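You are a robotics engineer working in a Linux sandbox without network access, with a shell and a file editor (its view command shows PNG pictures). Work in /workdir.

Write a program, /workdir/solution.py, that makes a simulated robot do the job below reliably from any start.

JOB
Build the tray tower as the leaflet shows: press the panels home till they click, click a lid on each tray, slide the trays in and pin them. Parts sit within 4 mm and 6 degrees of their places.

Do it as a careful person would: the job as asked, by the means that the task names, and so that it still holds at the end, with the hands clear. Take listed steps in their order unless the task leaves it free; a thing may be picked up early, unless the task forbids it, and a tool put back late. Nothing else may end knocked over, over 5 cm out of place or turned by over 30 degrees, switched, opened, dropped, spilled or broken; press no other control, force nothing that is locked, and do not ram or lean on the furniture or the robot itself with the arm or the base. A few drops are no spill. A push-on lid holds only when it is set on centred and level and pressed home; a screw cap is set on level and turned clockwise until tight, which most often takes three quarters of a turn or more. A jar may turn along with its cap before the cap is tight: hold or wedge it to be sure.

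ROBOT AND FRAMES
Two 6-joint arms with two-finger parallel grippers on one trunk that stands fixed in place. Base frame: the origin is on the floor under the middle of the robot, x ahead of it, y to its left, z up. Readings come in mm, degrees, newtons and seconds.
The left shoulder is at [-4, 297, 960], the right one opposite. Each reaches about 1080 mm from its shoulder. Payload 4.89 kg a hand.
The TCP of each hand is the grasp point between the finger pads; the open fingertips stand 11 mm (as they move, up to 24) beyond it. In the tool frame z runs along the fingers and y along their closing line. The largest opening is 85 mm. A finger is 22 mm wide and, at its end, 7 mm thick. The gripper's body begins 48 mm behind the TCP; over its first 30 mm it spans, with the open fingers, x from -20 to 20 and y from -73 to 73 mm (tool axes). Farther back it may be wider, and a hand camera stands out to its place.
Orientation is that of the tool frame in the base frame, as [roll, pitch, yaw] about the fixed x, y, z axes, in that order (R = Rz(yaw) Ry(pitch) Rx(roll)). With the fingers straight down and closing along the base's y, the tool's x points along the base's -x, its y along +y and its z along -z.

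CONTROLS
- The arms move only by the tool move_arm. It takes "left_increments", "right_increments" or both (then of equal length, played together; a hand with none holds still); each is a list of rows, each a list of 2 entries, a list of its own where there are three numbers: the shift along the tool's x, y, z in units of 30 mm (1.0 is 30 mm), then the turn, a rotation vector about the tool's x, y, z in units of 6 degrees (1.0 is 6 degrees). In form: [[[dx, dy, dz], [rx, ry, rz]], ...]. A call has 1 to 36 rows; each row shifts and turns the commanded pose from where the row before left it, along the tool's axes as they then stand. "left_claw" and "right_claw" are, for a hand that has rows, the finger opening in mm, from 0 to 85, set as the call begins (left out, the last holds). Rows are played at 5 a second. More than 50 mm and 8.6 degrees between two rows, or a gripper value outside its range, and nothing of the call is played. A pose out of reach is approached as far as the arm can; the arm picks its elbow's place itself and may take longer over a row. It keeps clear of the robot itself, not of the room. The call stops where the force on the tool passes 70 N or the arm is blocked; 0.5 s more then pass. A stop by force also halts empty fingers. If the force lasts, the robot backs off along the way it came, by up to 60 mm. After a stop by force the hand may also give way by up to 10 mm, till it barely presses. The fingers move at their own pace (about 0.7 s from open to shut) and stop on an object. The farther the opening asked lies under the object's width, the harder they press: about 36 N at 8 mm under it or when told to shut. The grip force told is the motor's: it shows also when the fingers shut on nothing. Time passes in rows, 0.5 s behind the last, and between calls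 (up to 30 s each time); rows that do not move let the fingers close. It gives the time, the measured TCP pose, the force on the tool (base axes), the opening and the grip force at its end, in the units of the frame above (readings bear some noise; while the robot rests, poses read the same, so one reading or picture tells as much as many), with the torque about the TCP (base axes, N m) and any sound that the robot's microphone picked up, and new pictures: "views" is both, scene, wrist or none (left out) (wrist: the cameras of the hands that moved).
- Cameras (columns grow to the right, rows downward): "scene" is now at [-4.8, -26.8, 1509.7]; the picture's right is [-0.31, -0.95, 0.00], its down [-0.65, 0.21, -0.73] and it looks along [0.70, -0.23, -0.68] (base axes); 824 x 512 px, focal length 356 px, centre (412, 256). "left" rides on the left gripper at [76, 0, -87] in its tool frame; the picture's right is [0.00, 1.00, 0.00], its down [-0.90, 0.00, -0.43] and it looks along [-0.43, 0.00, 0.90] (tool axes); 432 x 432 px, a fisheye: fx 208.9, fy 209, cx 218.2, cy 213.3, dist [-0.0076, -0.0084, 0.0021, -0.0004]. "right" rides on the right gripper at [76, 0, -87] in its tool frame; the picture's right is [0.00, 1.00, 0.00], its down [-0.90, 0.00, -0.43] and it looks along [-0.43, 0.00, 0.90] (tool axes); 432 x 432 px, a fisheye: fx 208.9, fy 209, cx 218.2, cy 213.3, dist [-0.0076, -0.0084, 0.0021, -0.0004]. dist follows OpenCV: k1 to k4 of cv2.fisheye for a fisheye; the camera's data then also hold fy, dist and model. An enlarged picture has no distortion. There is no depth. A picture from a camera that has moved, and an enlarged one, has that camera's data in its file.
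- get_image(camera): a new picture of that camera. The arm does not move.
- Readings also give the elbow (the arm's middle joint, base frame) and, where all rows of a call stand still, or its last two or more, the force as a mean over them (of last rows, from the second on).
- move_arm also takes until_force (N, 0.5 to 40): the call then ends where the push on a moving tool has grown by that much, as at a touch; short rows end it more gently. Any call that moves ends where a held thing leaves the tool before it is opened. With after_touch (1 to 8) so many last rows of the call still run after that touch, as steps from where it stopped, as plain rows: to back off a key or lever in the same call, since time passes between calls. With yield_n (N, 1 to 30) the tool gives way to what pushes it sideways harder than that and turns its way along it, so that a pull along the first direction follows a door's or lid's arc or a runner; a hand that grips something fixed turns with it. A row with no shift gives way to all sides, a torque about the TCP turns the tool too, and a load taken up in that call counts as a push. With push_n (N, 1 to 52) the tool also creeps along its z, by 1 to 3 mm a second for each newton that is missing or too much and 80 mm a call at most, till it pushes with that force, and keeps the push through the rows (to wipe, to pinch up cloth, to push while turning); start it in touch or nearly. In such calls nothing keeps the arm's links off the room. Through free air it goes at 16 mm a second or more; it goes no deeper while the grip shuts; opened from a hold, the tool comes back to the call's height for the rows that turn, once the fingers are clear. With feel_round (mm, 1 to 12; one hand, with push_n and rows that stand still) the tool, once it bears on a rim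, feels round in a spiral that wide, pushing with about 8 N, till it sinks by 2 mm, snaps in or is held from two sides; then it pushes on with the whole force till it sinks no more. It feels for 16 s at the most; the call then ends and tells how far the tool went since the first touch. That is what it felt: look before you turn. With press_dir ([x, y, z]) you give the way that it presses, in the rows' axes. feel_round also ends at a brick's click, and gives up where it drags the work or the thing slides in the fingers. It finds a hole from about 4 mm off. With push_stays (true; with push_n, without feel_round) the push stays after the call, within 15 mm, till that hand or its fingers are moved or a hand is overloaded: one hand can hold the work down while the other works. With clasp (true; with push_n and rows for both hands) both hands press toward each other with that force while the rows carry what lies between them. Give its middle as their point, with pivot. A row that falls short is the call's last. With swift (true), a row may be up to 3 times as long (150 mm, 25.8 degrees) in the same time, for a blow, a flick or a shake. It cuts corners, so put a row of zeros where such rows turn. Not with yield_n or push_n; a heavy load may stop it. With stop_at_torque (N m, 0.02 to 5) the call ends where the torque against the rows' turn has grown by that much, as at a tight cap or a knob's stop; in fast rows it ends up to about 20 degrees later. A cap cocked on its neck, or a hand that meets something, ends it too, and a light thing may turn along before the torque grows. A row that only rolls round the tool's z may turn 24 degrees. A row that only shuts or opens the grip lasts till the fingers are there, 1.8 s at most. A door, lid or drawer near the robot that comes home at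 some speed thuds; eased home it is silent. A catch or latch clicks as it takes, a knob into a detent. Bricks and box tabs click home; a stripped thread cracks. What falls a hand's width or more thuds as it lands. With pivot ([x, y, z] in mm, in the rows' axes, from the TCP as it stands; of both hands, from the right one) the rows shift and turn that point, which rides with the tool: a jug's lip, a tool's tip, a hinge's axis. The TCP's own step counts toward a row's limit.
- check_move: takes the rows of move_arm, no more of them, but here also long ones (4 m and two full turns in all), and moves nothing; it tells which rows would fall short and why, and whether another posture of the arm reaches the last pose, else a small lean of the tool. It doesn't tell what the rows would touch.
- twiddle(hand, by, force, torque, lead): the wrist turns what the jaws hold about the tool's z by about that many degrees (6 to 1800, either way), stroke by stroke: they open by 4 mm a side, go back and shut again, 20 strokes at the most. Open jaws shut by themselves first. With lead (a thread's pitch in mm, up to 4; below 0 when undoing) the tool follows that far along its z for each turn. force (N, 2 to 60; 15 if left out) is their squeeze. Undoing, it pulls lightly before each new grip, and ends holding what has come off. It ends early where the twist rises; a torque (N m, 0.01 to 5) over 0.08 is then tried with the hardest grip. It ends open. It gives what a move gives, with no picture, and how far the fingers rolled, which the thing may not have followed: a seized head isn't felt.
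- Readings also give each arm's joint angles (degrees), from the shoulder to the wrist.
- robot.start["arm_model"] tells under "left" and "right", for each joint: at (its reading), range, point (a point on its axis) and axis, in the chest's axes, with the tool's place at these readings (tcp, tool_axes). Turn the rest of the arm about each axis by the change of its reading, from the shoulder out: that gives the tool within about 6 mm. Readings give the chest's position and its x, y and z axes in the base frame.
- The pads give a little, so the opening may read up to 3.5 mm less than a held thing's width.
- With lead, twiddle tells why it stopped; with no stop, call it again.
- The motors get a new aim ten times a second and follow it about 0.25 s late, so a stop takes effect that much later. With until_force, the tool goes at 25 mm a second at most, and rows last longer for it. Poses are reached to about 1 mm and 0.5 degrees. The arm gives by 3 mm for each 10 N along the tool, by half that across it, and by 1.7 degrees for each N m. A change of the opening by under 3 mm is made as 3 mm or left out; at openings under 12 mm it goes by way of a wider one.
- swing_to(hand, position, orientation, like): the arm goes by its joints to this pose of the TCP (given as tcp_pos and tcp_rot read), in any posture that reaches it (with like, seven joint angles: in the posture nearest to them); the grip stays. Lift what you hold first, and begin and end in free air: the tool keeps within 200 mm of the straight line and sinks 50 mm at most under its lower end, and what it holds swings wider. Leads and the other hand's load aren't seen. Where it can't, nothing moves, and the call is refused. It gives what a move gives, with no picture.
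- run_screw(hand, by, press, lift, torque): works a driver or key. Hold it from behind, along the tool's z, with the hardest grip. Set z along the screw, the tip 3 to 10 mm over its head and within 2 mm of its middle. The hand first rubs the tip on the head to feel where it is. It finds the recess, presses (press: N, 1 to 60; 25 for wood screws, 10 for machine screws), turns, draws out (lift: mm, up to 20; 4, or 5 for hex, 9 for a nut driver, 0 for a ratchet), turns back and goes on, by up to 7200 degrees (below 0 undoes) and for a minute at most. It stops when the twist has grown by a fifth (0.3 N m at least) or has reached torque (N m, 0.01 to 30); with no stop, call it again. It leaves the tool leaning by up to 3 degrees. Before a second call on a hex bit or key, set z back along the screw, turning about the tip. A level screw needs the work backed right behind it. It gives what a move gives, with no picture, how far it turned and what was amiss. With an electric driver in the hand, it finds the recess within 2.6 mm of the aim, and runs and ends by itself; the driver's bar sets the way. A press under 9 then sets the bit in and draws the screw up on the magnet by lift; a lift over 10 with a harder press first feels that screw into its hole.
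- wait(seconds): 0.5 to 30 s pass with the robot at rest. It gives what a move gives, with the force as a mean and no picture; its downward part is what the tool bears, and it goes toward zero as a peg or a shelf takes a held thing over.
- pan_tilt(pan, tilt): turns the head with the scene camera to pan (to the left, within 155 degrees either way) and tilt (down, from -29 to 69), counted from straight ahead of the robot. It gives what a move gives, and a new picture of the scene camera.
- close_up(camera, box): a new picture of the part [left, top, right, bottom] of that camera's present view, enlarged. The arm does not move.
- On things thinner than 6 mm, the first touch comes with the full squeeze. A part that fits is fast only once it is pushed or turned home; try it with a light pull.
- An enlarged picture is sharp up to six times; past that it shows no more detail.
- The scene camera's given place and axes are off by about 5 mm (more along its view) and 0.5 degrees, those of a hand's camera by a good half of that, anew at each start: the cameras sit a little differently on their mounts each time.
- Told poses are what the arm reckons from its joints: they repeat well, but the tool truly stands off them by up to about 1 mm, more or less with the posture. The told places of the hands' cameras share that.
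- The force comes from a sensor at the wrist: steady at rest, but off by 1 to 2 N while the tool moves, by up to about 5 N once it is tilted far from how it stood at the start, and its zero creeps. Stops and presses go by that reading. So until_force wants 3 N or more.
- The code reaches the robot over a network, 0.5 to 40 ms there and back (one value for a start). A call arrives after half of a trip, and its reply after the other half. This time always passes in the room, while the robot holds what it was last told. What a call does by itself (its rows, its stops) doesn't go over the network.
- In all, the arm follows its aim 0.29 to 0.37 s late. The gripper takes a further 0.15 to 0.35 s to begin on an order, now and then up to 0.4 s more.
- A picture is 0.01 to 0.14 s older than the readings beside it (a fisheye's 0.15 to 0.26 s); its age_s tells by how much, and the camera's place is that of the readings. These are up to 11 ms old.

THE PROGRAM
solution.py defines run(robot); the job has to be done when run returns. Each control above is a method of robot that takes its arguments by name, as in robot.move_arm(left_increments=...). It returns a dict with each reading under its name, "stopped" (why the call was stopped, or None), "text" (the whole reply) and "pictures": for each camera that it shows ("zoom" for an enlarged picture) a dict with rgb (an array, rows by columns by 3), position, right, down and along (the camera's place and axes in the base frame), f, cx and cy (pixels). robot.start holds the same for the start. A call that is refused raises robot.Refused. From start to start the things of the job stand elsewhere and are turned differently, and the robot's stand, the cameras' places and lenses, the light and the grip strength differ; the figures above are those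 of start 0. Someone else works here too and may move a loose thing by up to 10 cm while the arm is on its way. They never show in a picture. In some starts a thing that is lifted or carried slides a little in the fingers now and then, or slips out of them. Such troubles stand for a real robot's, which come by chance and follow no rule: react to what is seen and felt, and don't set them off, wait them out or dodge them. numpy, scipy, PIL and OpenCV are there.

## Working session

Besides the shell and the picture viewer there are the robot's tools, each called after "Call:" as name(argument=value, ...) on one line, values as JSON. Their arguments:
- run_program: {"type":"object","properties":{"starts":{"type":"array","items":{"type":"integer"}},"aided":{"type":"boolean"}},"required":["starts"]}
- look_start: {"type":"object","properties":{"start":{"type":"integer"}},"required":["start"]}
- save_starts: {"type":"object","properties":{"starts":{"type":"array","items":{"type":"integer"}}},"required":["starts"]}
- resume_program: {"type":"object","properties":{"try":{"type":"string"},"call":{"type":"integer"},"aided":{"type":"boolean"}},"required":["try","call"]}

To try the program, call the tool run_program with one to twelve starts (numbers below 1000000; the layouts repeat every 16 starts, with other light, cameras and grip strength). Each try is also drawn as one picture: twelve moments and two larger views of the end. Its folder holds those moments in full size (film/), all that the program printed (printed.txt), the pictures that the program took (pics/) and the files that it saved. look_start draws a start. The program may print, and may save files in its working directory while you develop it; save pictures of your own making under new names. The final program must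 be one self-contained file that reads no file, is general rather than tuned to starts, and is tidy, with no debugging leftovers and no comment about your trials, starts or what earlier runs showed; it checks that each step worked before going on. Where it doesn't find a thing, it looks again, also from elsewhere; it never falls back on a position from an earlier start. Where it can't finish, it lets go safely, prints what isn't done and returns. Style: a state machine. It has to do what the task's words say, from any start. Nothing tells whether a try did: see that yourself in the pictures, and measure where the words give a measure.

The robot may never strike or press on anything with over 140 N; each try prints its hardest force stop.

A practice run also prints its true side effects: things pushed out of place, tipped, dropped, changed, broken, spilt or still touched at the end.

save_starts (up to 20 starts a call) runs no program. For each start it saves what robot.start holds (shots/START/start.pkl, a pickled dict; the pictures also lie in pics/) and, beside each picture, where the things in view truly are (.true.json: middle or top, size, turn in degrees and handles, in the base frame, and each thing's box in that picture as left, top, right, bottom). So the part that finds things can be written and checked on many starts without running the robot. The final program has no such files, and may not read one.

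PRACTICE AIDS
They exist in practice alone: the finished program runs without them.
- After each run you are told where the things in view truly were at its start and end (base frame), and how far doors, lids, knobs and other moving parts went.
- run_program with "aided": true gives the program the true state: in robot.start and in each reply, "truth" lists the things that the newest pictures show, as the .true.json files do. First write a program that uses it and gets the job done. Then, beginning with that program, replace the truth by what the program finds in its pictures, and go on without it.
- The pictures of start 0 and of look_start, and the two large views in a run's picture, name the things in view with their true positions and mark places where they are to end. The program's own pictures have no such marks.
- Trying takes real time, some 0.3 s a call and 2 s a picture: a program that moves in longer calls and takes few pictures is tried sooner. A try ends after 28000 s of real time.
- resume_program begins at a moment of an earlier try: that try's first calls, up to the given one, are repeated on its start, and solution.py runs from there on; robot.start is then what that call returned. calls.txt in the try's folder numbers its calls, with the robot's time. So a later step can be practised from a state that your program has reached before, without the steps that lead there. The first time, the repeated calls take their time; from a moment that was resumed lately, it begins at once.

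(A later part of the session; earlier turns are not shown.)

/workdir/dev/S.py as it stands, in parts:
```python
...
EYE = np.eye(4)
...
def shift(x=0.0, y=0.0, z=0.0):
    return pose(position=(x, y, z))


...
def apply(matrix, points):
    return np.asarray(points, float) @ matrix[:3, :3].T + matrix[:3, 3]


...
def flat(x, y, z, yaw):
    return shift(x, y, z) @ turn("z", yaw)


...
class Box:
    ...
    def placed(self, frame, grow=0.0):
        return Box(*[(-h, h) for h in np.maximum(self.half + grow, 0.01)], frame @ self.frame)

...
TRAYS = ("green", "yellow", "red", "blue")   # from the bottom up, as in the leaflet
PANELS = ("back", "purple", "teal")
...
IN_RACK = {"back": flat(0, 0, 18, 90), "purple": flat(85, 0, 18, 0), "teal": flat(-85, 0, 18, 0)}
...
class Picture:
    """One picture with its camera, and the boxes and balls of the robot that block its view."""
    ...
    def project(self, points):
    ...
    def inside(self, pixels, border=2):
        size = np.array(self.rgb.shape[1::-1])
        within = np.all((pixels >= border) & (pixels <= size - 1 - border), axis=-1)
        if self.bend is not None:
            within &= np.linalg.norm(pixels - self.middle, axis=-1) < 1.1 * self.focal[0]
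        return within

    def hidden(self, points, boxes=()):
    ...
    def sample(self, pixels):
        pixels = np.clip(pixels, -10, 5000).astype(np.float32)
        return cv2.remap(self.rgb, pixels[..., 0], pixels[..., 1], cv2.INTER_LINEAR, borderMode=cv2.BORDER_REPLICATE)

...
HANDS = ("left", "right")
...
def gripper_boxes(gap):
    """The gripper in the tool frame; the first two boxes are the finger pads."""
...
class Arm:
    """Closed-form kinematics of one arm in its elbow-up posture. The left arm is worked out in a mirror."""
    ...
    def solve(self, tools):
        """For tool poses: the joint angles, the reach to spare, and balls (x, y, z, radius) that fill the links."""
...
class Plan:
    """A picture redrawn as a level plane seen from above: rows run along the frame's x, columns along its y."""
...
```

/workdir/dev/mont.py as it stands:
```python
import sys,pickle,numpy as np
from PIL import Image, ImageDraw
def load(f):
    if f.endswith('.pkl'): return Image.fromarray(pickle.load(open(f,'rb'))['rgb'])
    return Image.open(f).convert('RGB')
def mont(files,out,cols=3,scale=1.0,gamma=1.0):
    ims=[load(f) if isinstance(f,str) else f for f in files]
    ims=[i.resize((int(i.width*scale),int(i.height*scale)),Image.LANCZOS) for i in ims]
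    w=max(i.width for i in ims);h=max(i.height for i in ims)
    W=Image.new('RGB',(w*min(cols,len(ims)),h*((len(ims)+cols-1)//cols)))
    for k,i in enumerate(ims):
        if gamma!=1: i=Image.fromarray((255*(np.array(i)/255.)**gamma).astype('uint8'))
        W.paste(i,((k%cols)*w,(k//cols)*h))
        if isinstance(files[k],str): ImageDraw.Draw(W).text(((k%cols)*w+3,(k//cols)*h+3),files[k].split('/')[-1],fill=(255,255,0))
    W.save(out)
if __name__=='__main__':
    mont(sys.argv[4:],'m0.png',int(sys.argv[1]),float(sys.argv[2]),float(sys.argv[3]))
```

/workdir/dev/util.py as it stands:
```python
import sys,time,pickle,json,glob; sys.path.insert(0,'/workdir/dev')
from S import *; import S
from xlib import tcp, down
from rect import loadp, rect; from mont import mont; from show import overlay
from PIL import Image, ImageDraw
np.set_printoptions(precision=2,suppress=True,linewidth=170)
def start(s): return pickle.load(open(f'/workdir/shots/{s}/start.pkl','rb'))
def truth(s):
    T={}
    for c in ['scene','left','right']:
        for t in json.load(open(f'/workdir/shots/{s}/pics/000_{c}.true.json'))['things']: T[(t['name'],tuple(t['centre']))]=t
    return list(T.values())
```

```bash
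cd /workdir && cat tab.py && python3 tab.py | head -80; ls runs; ls runs/011_start16 runs/011_start16/pics; cat runs/011_start16/printed.txt
```

```text
import json,pickle,glob
for s in range(16):
    T={}
    for c in ['scene','left','right']:
        for t in json.load(open(f'shots/{s}/pics/000_{c}.true.json'))['things']:
            T[(t['name'],tuple(t['centre']))]=t
    d=pickle.load(open(f'shots/{s}/start.pkl','rb'))
    print(s,'L',d['left_tcp_pos'],'R',d['right_tcp_pos'],d['head pan, tilt'], 'f',d['pictures']['scene']['f'],d['pictures']['left']['f'],d['pictures']['right']['f'])
    ab={'tower base':'base','panel rack':'rack','tower top':'top','locking pin':'pin','tray lid':'lid','tower back':'back'}
    print('   ','; '.join(f"{ab.get(k[0],k[0].split()[0])} {t['centre'][0]:.0f},{t['centre'][1]:.0f},{t['yaw']:.0f}" for k,t in sorted(T.items()) if k[0] not in('pin block',)), 'z',[t['foot_top_z'][0] for k,t in T.items() if k[0]=='tower base'])
0 L [560.3, 10.0, 1034.4] R [485.6, -465.8, 1001.6] [-18.3, 42.9] f 356.3 208.9 208.9
    blue 724,-393,-87; green 726,-479,-80; pin 689,86,-82; rack 855,51,-85; purple 862,-31,-85; red 711,-582,95; teal 848,133,-85; back 855,51,-85; base 738,-205,90; top 702,-75,76; lid 894,-189,-97; lid 900,-315,-114; lid 918,-520,163; lid 1006,-549,-2; yellow 698,-318,-88 z [740.0]
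1 L [315.5, 789.0, 1002.2] R [559.3, 33.3, 1061.9] [30.6, 45.8] f 422.2 208.9 208.9
    blue 698,286,-41; green 752,204,-53; pin 349,574,-17; rack 496,707,-53; purple 546,641,-53; red 786,77,-31; roof 233,986,-45; teal 447,773,-53; back 496,707,-53; base 639,518,-39; top 459,407,-49; lid 738,452,-38; lid 807,398,-49; lid 894,333,-29; lid 980,287,138; yellow 606,316,149 z [740.0]
2 L [545.0, 130.2, 998.8] R [411.2, -381.0, 1004.4] [-8.6, 46.3] f 313.8 208.9 208.9
    blue 585,-344,-84; green 601,-421,-89; pin 576,125,-109; rack 785,77,-76; purple 805,-3,-76; red 609,-510,-91; teal 764,157,-76; back 785,77,-76; base 773,-150,-83; top 633,22,93; lid 753,-429,8; lid 822,-302,-106; lid 874,-405,108; lid 885,-514,-180; yellow 574,-188,65 z [740.0]
3 L [468.1, -76.5, 1037.0] R [408.2, -589.2, 982.3] [-25.6, 44.4] f 332.3 208.9 208.9
    blue 554,-700,-9; green 613,-580,-86; pin 689,-82,-62; purple 830,-227,-82; red 701,-729,-74; teal 808,-63,-82; back 819,-145,-82; base 748,-346,-84; top 582,-188,6; lid 691,-470,-79; lid 830,-553,-69; lid 832,-461,-85; lid 842,-681,-60; yellow 583,-417,-15 z [740.0]
4 L [641.0, 89.5, 999.6] R [465.4, -409.0, 997.0] [-15.7, 44.4] f 392.8 208.9 208.9
    blue 616,-405,-98; green 667,-485,-90; pin 656,82,-71; rack 820,18,-79; purple 835,-63,-79; red 595,-568,94; teal 805,99,-79; back 820,18,-79; base 748,-193,-82; top 654,-47,111; lid 742,-313,-87; lid 818,-567,-124; lid 864,-476,-92; lid 889,-401,-86; yellow 580,-274,76 z [740.0]
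5 L [552.8, 91.6, 1011.0] R [521.2, -419.5, 1031.4] [-11.3, 43.6] f 342.4 208.9 208.9
    blue 656,-374,-88; green 694,-458,-86; pin 611,64,-106; rack 881,59,-97; purple 871,-23,-97; red 692,-564,82; teal 891,141,-97; back 881,59,-97; base 797,-143,-90; top 638,-108,-151; lid 827,-354,-113; lid 868,-245,-89; lid 871,-497,-146; lid 986,-352,126; yellow 629,-237,83 z [740.0]
6 L [559.6, -25.3, 1028.7] R [548.6, -447.4, 1065.0] [-17.5, 44.3] f 311.2 208.9 208.9
    blue 678,-445,81; green 729,-536,-90; pin 690,30,-63; rack 864,-4,-93; purple 860,-86,-93; red 699,-637,-87; teal 867,79,-93; back 864,-4,-93; base 822,-223,-109; top 639,-96,-108; lid 795,-362,97; lid 815,-450,-86; lid 898,-532,-94; lid 913,-624,-105; yellow 638,-321,134 z [740.0]
7 L [642.3, 77.0, 997.9] R [415.0, -376.3, 999.9] [-12.3, 46.3] f 337.7 208.9 208.9
    blue 629,-363,90; green 670,-446,-91; pin 664,158,-103; rack 783,83,-86; purple 788,0,-86; red 563,-534,-92; teal 778,165,-86; back 783,83,-86; base 749,-136,-95; top 595,15,44; lid 811,-444,-94; lid 853,-265,-179; lid 908,-395,-2; lid 953,-532,90; yellow 684,-264,-70 z [740.0]
8 L [640.8, 89.0, 982.3] R [451.2, -408.0, 1072.7] [-13.9, 43.9] f 396.1 208.9 208.9
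    blue 638,-354,-90; green 656,-430,-89; pin 613,85,-88; rack 836,71,-89; purple 836,-11,-89; red 649,-530,61; teal 835,154,-89; back 836,71,-89; base 823,-122,87; top 629,-83,-164; lid 795,-359,-68; lid 801,-249,-80; lid 914,-417,-95; lid 976,-521,-30; yellow 618,-249,74 z [740.0]
9 L [556.3, 66.7, 1036.1] R [425.0, -365.3, 1086.4] [-9.6, 45.6] f 353.9 208.9 208.9
    blue 630,-341,-113; green 747,-448,-89; pin 611,106,-107; rack 792,30,-103; purple 773,-51,-103; red 605,-446,-105; teal 811,110,-103; back 792,30,-103; base 819,-205,19; top 593,-28,-23; lid 573,-165,90; lid 826,-351,-88; lid 864,-540,-174; lid 954,-541,3; yellow 678,-215,8 z [740.0]
10 L [559.9, 33.3, 1066.7] R [405.9, -385.7, 1066.7] [-11.5, 45.8] f 340.7 208.9 208.9
    blue 654,-331,4; green 684,-442,-91; pin 670,142,-66; rack 814,75,-102; purple 796,-6,-102; red 590,-538,-119; teal 832,155,-102; back 814,75,-102; base 814,-170,7; top 590,10,-100; lid 654,-122,153; lid 748,-334,-78; lid 868,-392,-14; lid 884,-502,-102; yellow 567,-221,96 z [740.0]
11 L [554.6, 80.9, 1057.7] R [490.2, -457.5, 984.0] [-15.6, 44.0] f 313.2 208.9 208.9
    blue 684,-406,9; green 675,-535,-104; pin 624,49,-52; rack 816,-2,-77; purple 835,-83,-77; red 720,-654,64; teal 797,78,-77; back 816,-2,-77; base 773,-217,-75; top 603,-102,-158; lid 575,-301,85; lid 824,-524,-86; lid 878,-429,-91; lid 968,-532,8; yellow 852,-349,101 z [740.0]
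12 L [644.8, 47.3, 986.8] R [431.9, -357.0, 1066.7] [-11.8, 44.4] f 307.1 208.9 208.9
    blue 767,-334,-85; green 754,-422,-92; pin 701,119,-76; rack 850,97,-82; purple 862,15,-82; red 795,-514,-75; teal 839,179,-82; back 850,97,-82; base 786,-127,-76; top 626,-30,-86; lid 635,-412,170; lid 899,-257,-106; lid 912,-359,-10; lid 990,-505,2; yellow 679,-255,90 z [740.0]
13 L [473.5, -29.8, 1013.2] R [542.3, -566.9, 1032.3] [-27.4, 45.7] f 316.8 208.9 208.9
    blue 660,-445,-92; green 601,-532,95; pin 644,31,-85; rack 817,-55,-90; purple 816,-137,-90; red 635,-628,77; teal 817,28,-90; back 817,-55,-90; base 717,-252,-93; top 639,-79,113; lid 569,-344,33; lid 811,-491,-111; lid 812,-591,-64; lid 843,-396,-89; yellow 697,-362,-93 z [740.0]
14 L [559.9, 24.9, 1088.5] R [437.2, -350.8, 1052.1] [-19.4, 46.8] f 309.9 208.9 208.9
    blue 615,-402,105; green 584,-503,-86; pin 650,102,-54; rack 799,43,-81; purple 812,-38,-81; red 626,-579,-89; teal 786,125,-81; back 799,43,-81; base 693,-191,-100; top 625,-21,-78; lid 769,-583,-76; lid 771,-397,-79; lid 809,-488,-81; lid 845,-309,-92; yellow 667,-315,-90 z [740.0]
15 L [434.2, 479.5, 1036.0] R [560.7, 23.8, 1034.2] [30.4, 45.3] f 340.6 208.9 208.9
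    blue 1038,433,50; green 815,270,-45; pin 392,578,-79; rack 552,750,-30; purple 624,710,-30; red 818,146,142; teal 480,791,-30; back 552,750,-30; base 693,564,-42; top 498,499,113; lid 599,422,-5; lid 774,451,-55; lid 873,413,-62; lid 940,271,-18; yellow 674,319,-1 z [740.0]
002_start2
003_start2
004_start2
005_start2
006_start2
007_start2
008_start2
009_start2
010_start2
011_start16
011_start17
011_start18
011_start19
011_start20
011_start21
011_start22
011_start23
012_start24
012_start25
012_start26
012_start27
012_start28
012_start29
012_start30
012_start31
runs/011_start16:
calls.txt
film
film.png
pics
printed.txt
solution.py
z_over.pkl
z_scene.pkl
z_zoom.pkl

runs/011_start16/pics:
000_left.json
000_left.png
000_right.json
000_right.png
000_scene.json
000_scene.png
004_scene.json
004_scene.png
005_zoom.json
005_zoom.png
007_right.json
007_right.png
table [ 526.6312515  -639.31108733  740.        ] -0.30000000000000077 1.4383925
table [ 521.15216411 -637.33854571  740.        ] -0.8000000000000007 1.6247224
```

```bash
cd /workdir && python3 dev/mont.py 2 1.0 0.8 runs/011_start1[6789]/z_zoom.pkl && python3 - <<'E'
import pickle
for s in (16,17):
    d=pickle.load(open(f'runs/011_start{s}/z_zoom.pkl','rb'))
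    print(d['rgb'].shape, d['f'], d.keys())
print(d['truth'])
E
```

```text
(512, 824, 3) 698.6 dict_keys(['position', 'right', 'down', 'along', 'f', 'cx', 'cy', 'age_s', 'rgb', 'table', 'truth', 'hands'])
(512, 824, 3) 747.7 dict_keys(['position', 'right', 'down', 'along', 'f', 'cx', 'cy', 'age_s', 'rgb', 'table', 'truth', 'hands'])
[{'name': 'tower base', 'centre': [639.0, 518.0, 749.0], 'size': [120.0, 160.0, 18.0], 'yaw': -39.0, 'tilt': 0, 'foot_top_z': [740.0, 758.0]}, {'name': 'green drill tray', 'centre': [752.0, 204.0, 747.0], 'size': [54.0, 118.0, 14.0], 'yaw': -53.0, 'tilt': 0, 'foot_top_z': [740.0, 754.0]}, {'name': 'yellow drill tray', 'centre': [606.0, 316.0, 747.0], 'size': [54.0, 118.0, 14.0], 'yaw': 149.0, 'tilt': 0, 'foot_top_z': [740.0, 754.0]}, {'name': 'red drill tray', 'centre': [786.0, 77.0, 747.0], 'size': [54.0, 118.0, 14.0], 'yaw': -31.0, 'tilt': 0, 'foot_top_z': [740.0, 754.0]}, {'name': 'blue drill tray', 'centre': [698.0, 286.0, 747.0], 'size': [54.0, 118.0, 14.0], 'yaw': -41.0, 'tilt': 0, 'foot_top_z': [740.0, 754.0]}, {'name': 'locking pin', 'centre': [349.0, 574.0, 815.0], 'size': [18.0, 18.0, 140.0], 'yaw': -17.0, 'tilt': 0, 'foot_top_z': [745.0, 885.0]}, {'name': 'teal tower side', 'centre': [447.0, 773.0, 822.0], 'size': [11.0, 90.0, 151.0], 'yaw': -53.0, 'tilt': 0, 'foot_top_z': [747.0, 897.0]}, {'name': 'tower back', 'centre': [496.0, 707.0, 822.0], 'size': [68.0, 6.0, 151.0], 'yaw': -53.0, 'tilt': 0, 'foot_top_z': [747.0, 897.0]}, {'name': 'purple tower side', 'centre': [546.0, 641.0, 822.0], 'size': [11.0, 90.0, 151.0], 'yaw': -53.0, 'tilt': 0, 'foot_top_z': [747.0, 897.0]}, {'name': 'tower top', 'centre': [459.0, 407.0, 754.0], 'size': [83.0, 99.0, 28.0], 'yaw': -49.0, 'tilt': 0, 'foot_top_z': [740.0, 768.0]}, {'name': 'tray lid',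 'centre': [894.0, 333.0, 747.0], 'size': [54.0, 88.0, 15.0], 'yaw': -29.0, 'tilt': 0, 'foot_top_z': [740.0, 755.0]}, {'name': 'tray lid', 'centre': [738.0, 452.0, 747.0], 'size': [54.0, 88.0, 15.0], 'yaw': -38.0, 'tilt': 0, 'foot_top_z': [740.0, 755.0]}, {'name': 'tray lid', 'centre': [980.0, 287.0, 747.0], 'size': [54.0, 88.0, 15.0], 'yaw': 138.0, 'tilt': 0, 'foot_top_z': [740.0, 755.0]}, {'name': 'tray lid', 'centre': [807.0, 398.0, 747.0], 'size': [54.0, 88.0, 15.0], 'yaw': -49.0, 'tilt': 0, 'foot_top_z': [740.0, 755.0]}, {'name': 'roof knob', 'centre': [233.0, 986.0, 770.0], 'size': [24.0, 24.0, 24.0], 'yaw': -45.0, 'tilt': 0, 'foot_top_z': [758.0, 782.0]}, {'name': 'flame tip', 'centre': [204.0, 1015.0, 768.0], 'size': [13.0, 13.0, 34.0], 'yaw': -45.0, 'tilt': 0, 'foot_top_z': [751.0, 785.0]}]
```

View /workdir/m0.png

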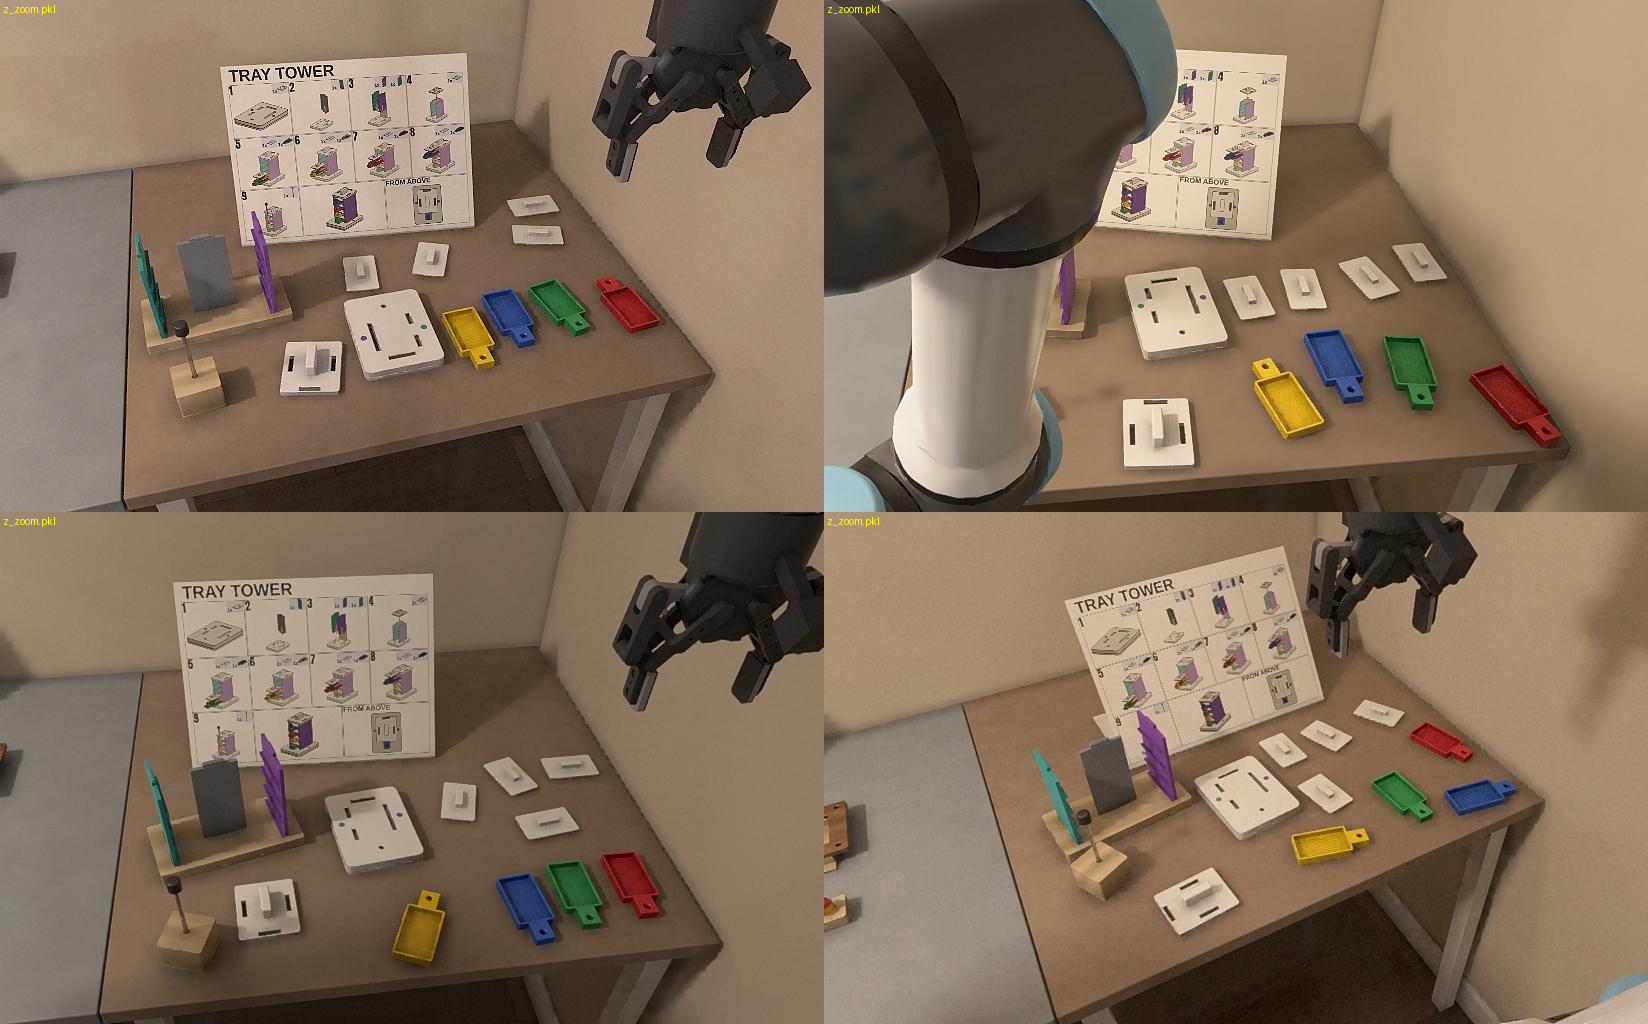

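```bash
cd /workdir && python3 dev/mont.py 3 0.75 0.8 runs/011_start2[0-3]/z_zoom.pkl runs/012_start*/z_zoom.pkl; cat runs/011_start17/printed.txt runs/012_start31/printed.txt
```

```text
table [760.92387822   7.31057201 740.        ] 44.0 0.9126534
table [771.40293785   6.01034085 740.        ] 45.0 0.9621506
the right hand finds no clear way
table [808.66281611  46.3329645  740.        ] 45.20000000000001 1.1601985
left the left hand finds no clear way [ 195.3951681   796.25230758 1150.        ] 68.98027423978814
table [799.53808576  47.83632132 740.        ] 44.2 1.1398352
the right hand finds no clear way
```

View /workdir/m0.png

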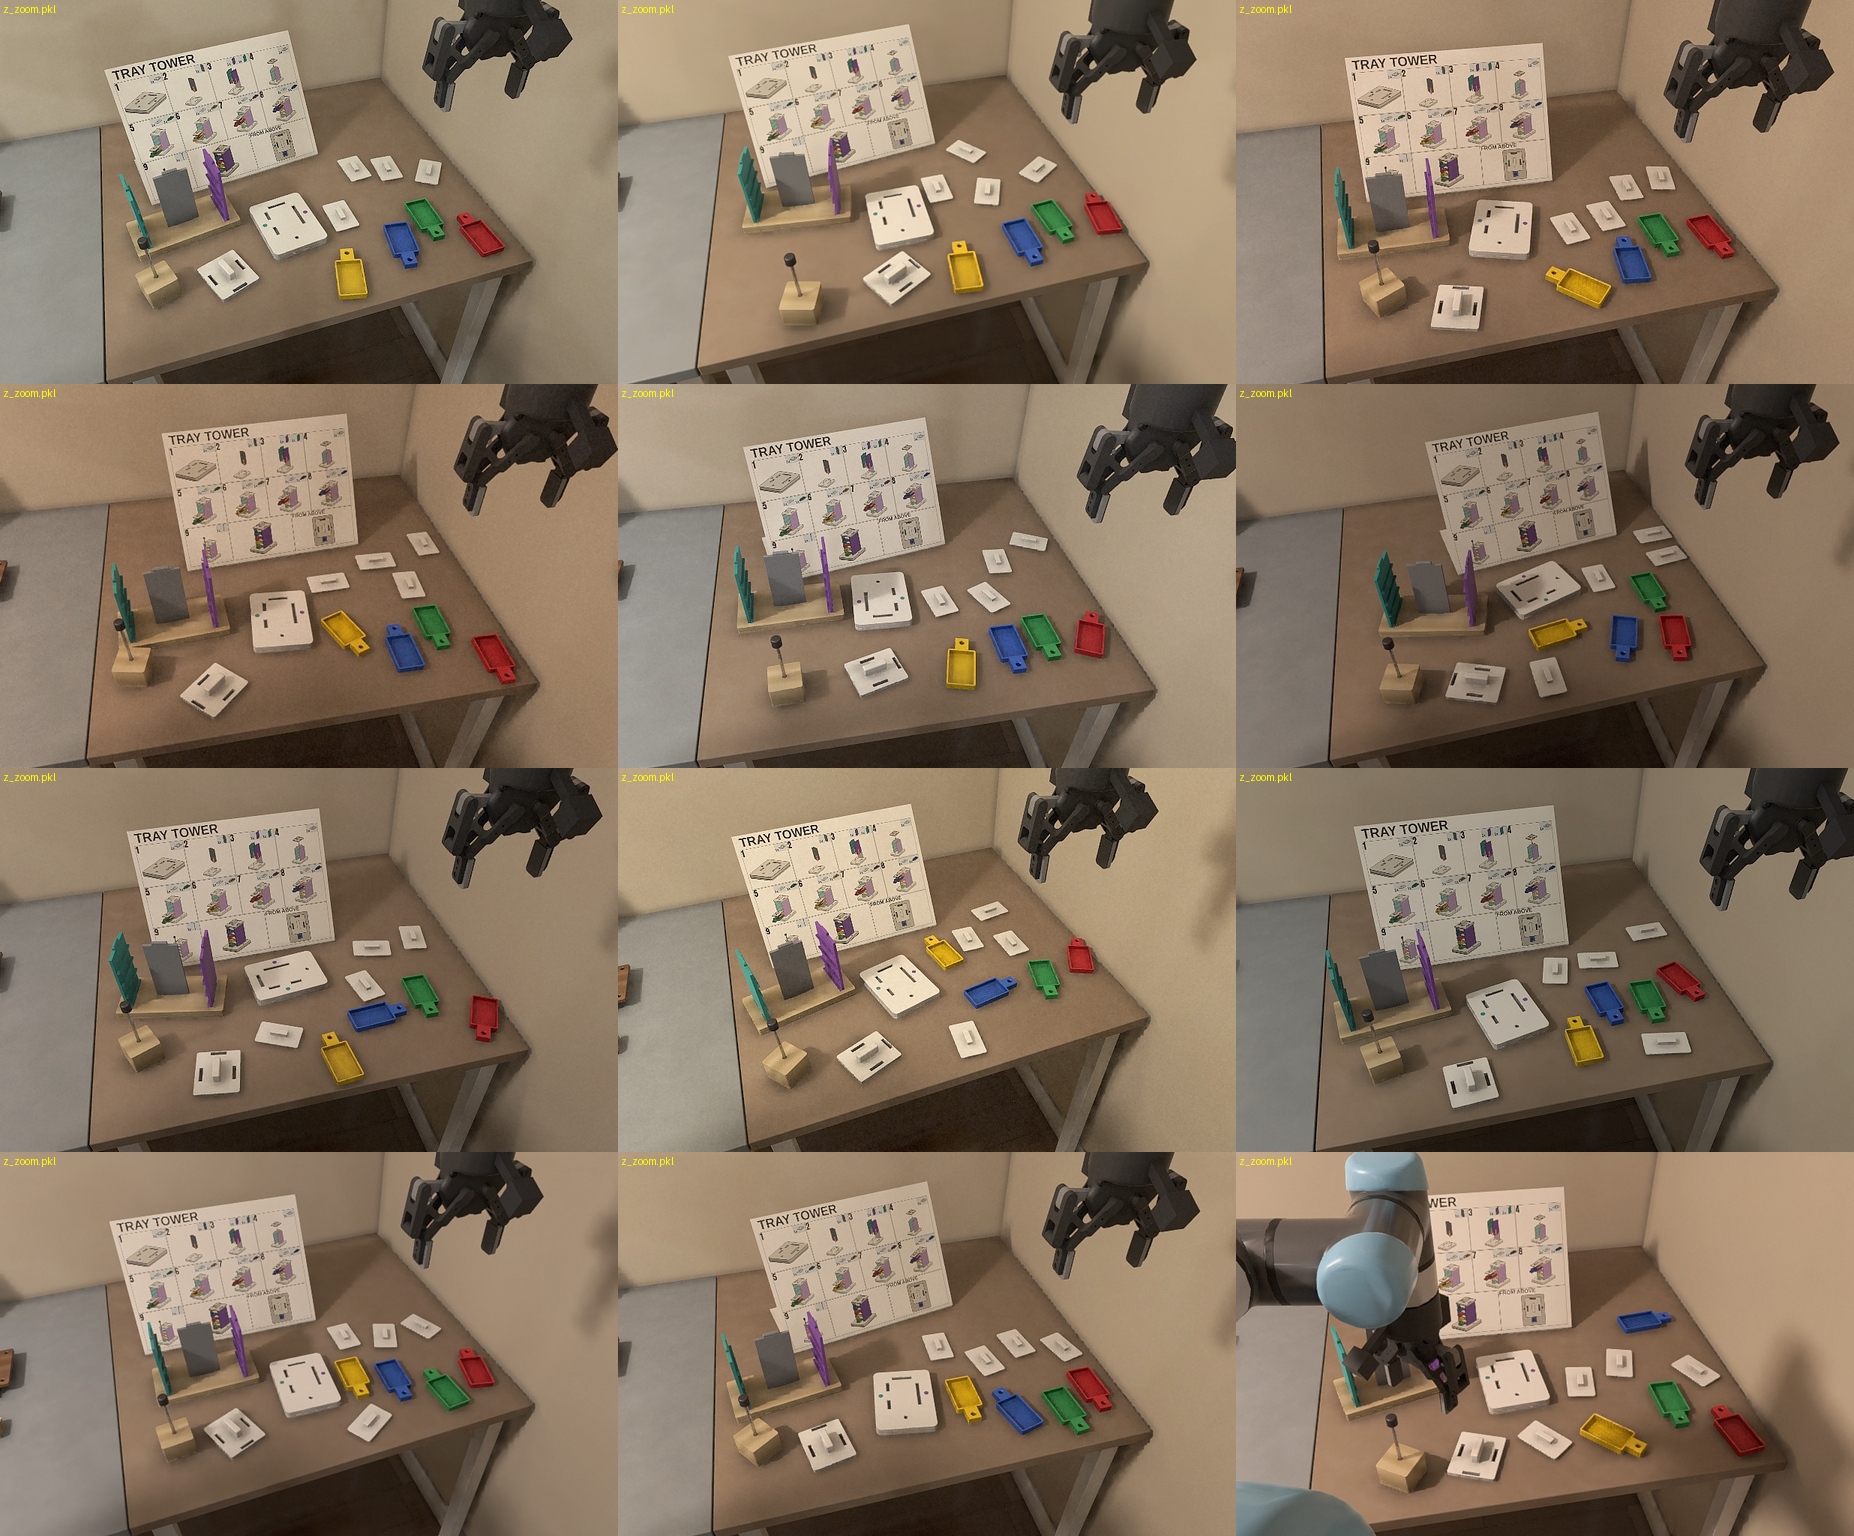

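```bash
cd /workdir && cat > dev/world.py <<'E'
from util import *
def zp(s,n):
    return pickle.load(open(glob.glob(f'/workdir/runs/01[12]_start{s}/z_{n}.pkl')[0],'rb'))
def poses(tr):
    """truth list -> dict name -> pose"""
    P={}; k=0
    for t in tr:
        n=t['name']; c=t['centre']; F=flat(c[0],c[1],740,t['yaw'])
        if n=='tower base': P['base']=F
        elif n=='tower top': P['top']=F@shift(y=-4.25)
        elif n=='tray lid': P[f'lid{k}']=F; k+=1
        elif 'drill tray' in n: P[n.split()[0]]=F@shift(y=15)
        elif n=='tower back': P['rack']=F
        elif n=='locking pin': P['block']=F
    return P
def layout(s): return poses(truth(s%16))
def pic(d,arms=None):
    boxes=[];balls=None
    if 'T' in d: boxes=[b.placed(d['T'],1.5) for b in gripper_boxes(d['gap'])[:-1]]
    elif arms:
        boxes=[b.placed(T,4) for T,g in d['hands'].values() for b in gripper_boxes(g)]
        balls=np.vstack([arms[h].solve(T)[2]+(0,0,0,8) for h,(T,g) in d['hands'].items()])
    return Picture(d,EYE,boxes,balls)
def arms(s):
    st=start(s%16); return {h:Arm(st['arm_model'][h],np.array(st['chest position'])) for h in HANDS}
E
cat > t.py <<'E'
import sys; sys.path.insert(0,'dev')
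from world import *
from collections import defaultdict
R=defaultdict(list)
for s in range(16,32):
  for n in ('zoom','over'):
    try: d=zp(s,n)
    except: continue
    p=pic(d,arms(s)); L=layout(s); T=d['table']
    pl=Plan(p,T,(0,450),(0,820),5); tab=np.median(pl.logs[pl.seen],axis=0)
    def col(name,F,xs,ys,zs):
        P=apply(F,np.array(list(itertools.product(*[np.linspace(*r,5) for r in (xs,ys,zs)]))))
        px=p.project(P); ok=p.inside(px)&~p.hidden(P)
        if ok.mean()>.7: R[name,n].append(np.median(np.log(p.sample(px[ok][None])[0]+10),axis=0)-tab)
    R['tab',n].append(tab)
    for k,F in L.items():
        if k in TRAYS: col(k,F,(-15,15),(-30,30),(7,7))
        elif k.startswith('lid'): col('lid',F,(-18,18),(-32,32),(6,6))
        elif k=='base': col(k,F,(-45,45),(-60,60),(18,18))
        elif k=='top': col(k,F,(-30,30),(-30,30),(8,8))
        elif k=='block': col(k,F,(-18,18),(-18,18),(45,45)); col('head',F,(-1,1),(-1,1),(136,138))
        elif k=='rack':
            col(k,F,(-60,60),(-45,-20),(18,18))
            for q in PANELS: col(q,F@IN_RACK[q],(0,0),(-20,20),(50,110))
    col('neigh',T,(100,400),(860,950),(0,0)); col('wall',T,(100,500),(-5,-5),(30,100))
M=np.array([[1,-1,0],[0,-1,1],[1/3,1/3,1/3]])
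for k in sorted(R):
    a=np.array(R[k])@M.T; print(k,len(a),np.median(a,0),a.min(0),a.max(0))
E
python3 t.py; python3 dev/mont.py 5 0.8 0.8 runs/011_start*/z_over.pkl runs/012_start2[456]/z_over.pkl
```

```text
('back', 'over') 10 [-0.16  0.21 -0.19] [-0.17  0.18 -0.41] [ 0.06  0.46 -0.01]
('back', 'zoom') 14 [-0.17  0.2  -0.12] [-0.18  0.17 -0.38] [-0.16  0.22  0.08]
('base', 'over') 4 [-0.13  0.13  0.73] [-0.15  0.11  0.71] [-0.13  0.13  0.76]
('base', 'zoom') 16 [-0.14  0.13  0.74] [-0.17  0.09  0.43] [-0.1   0.16  0.78]
('block', 'over') 14 [-0.04 -0.04  0.47] [-0.12 -0.06  0.4 ] [-0.03 -0.02  0.56]
('block', 'zoom') 15 [-0.03 -0.1   0.42] [-0.05 -0.12  0.29] [-0.   -0.08  0.51]
('blue', 'over') 14 [-0.5   0.82 -0.3 ] [-0.58  0.69 -0.39] [-0.34  0.87  0.01]
('blue', 'zoom') 16 [-0.62  0.89 -0.29] [-0.68  0.67 -0.57] [-0.54  0.92 -0.22]
('green', 'over') 14 [-0.98 -0.4  -0.41] [-1.04 -0.43 -0.48] [-0.86 -0.36 -0.31]
('green', 'zoom') 16 [-1.08 -0.43 -0.4 ] [-1.15 -0.47 -0.54] [-0.93 -0.3  -0.35]
('head', 'over') 3 [-0.09  0.09 -0.72] [-0.14  0.09 -1.09] [-0.08  0.19 -0.17]
('head', 'zoom') 15 [-0.1   0.11 -0.6 ] [-0.39 -0.11 -1.15] [ 0.07  0.21 -0.05]
('lid', 'over') 40 [-0.13  0.12  0.63] [-0.24  0.1   0.48] [-0.12  0.24  0.71]
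('lid', 'zoom') 64 [-0.13  0.13  0.63] [-0.15 -0.01 -0.11] [-0.01  0.15  0.74]
('neigh', 'over') 14 [-0.18  0.18  0.38] [-0.2   0.12  0.19] [-0.13  0.19  0.49]
('neigh', 'zoom') 15 [-0.18  0.18  0.39] [-0.2   0.17  0.33] [-0.17  0.2   0.44]
('purple', 'over') 1 [ 0.33  0.72 -0.56] [ 0.33  0.72 -0.56] [ 0.33  0.72 -0.56]
('purple', 'zoom') 14 [ 0.29  0.86 -0.07] [ 0.01  0.01 -0.28] [0.33 0.92 0.11]
('rack', 'over') 14 [-0.03 -0.06  0.24] [-0.05 -0.09 -0.37] [0.24 0.53 0.42]
('rack', 'zoom') 15 [-0.02 -0.07  0.15] [-0.04 -0.09 -0.13] [0.01 0.03 0.34]
('red', 'over') 13 [ 1.16  0.22 -0.61] [ 1.09  0.21 -0.65] [ 1.23  0.26 -0.51]
('red', 'zoom') 16 [ 1.19  0.25 -0.59] [ 1.    0.17 -0.92] [ 1.29  0.29 -0.51]
('tab', 'over') 14 [ 0.24 -0.27  4.65] [ 0.16 -0.31  4.43] [ 0.31 -0.2   4.99]
('tab', 'zoom') 16 [ 0.25 -0.28  4.48] [ 0.19 -0.31  4.2 ] [ 0.3  -0.24  4.64]
('teal', 'over') 14 [-0.94  0.11 -0.74] [-0.99  0.09 -0.87] [-0.69  0.14 -0.66]
('teal', 'zoom') 14 [-0.83  0.14 -0.3 ] [-1.04  0.01 -0.77] [-0.16  0.18  0.17]
('top', 'over') 14 [-0.13  0.13  0.6 ] [-0.22  0.11  0.51] [-0.12  0.19  0.71]
('top', 'zoom') 16 [-0.14  0.14  0.68] [-0.17  0.12  0.5 ] [-0.13  0.16  0.78]
('wall', 'zoom') 15 [-0.07  0.03  0.36] [-0.09  0.02  0.25] [-0.05  0.05  0.44]
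('yellow', 'over') 14 [ 0.05 -0.9   0.05] [-0.07 -1.2  -0.1 ] [ 0.08 -0.73  0.19]
('yellow', 'zoom') 16 [ 0.07 -1.48 -0.08] [ 0.05 -1.73 -0.31] [ 0.1  -1.06  0.03]
```

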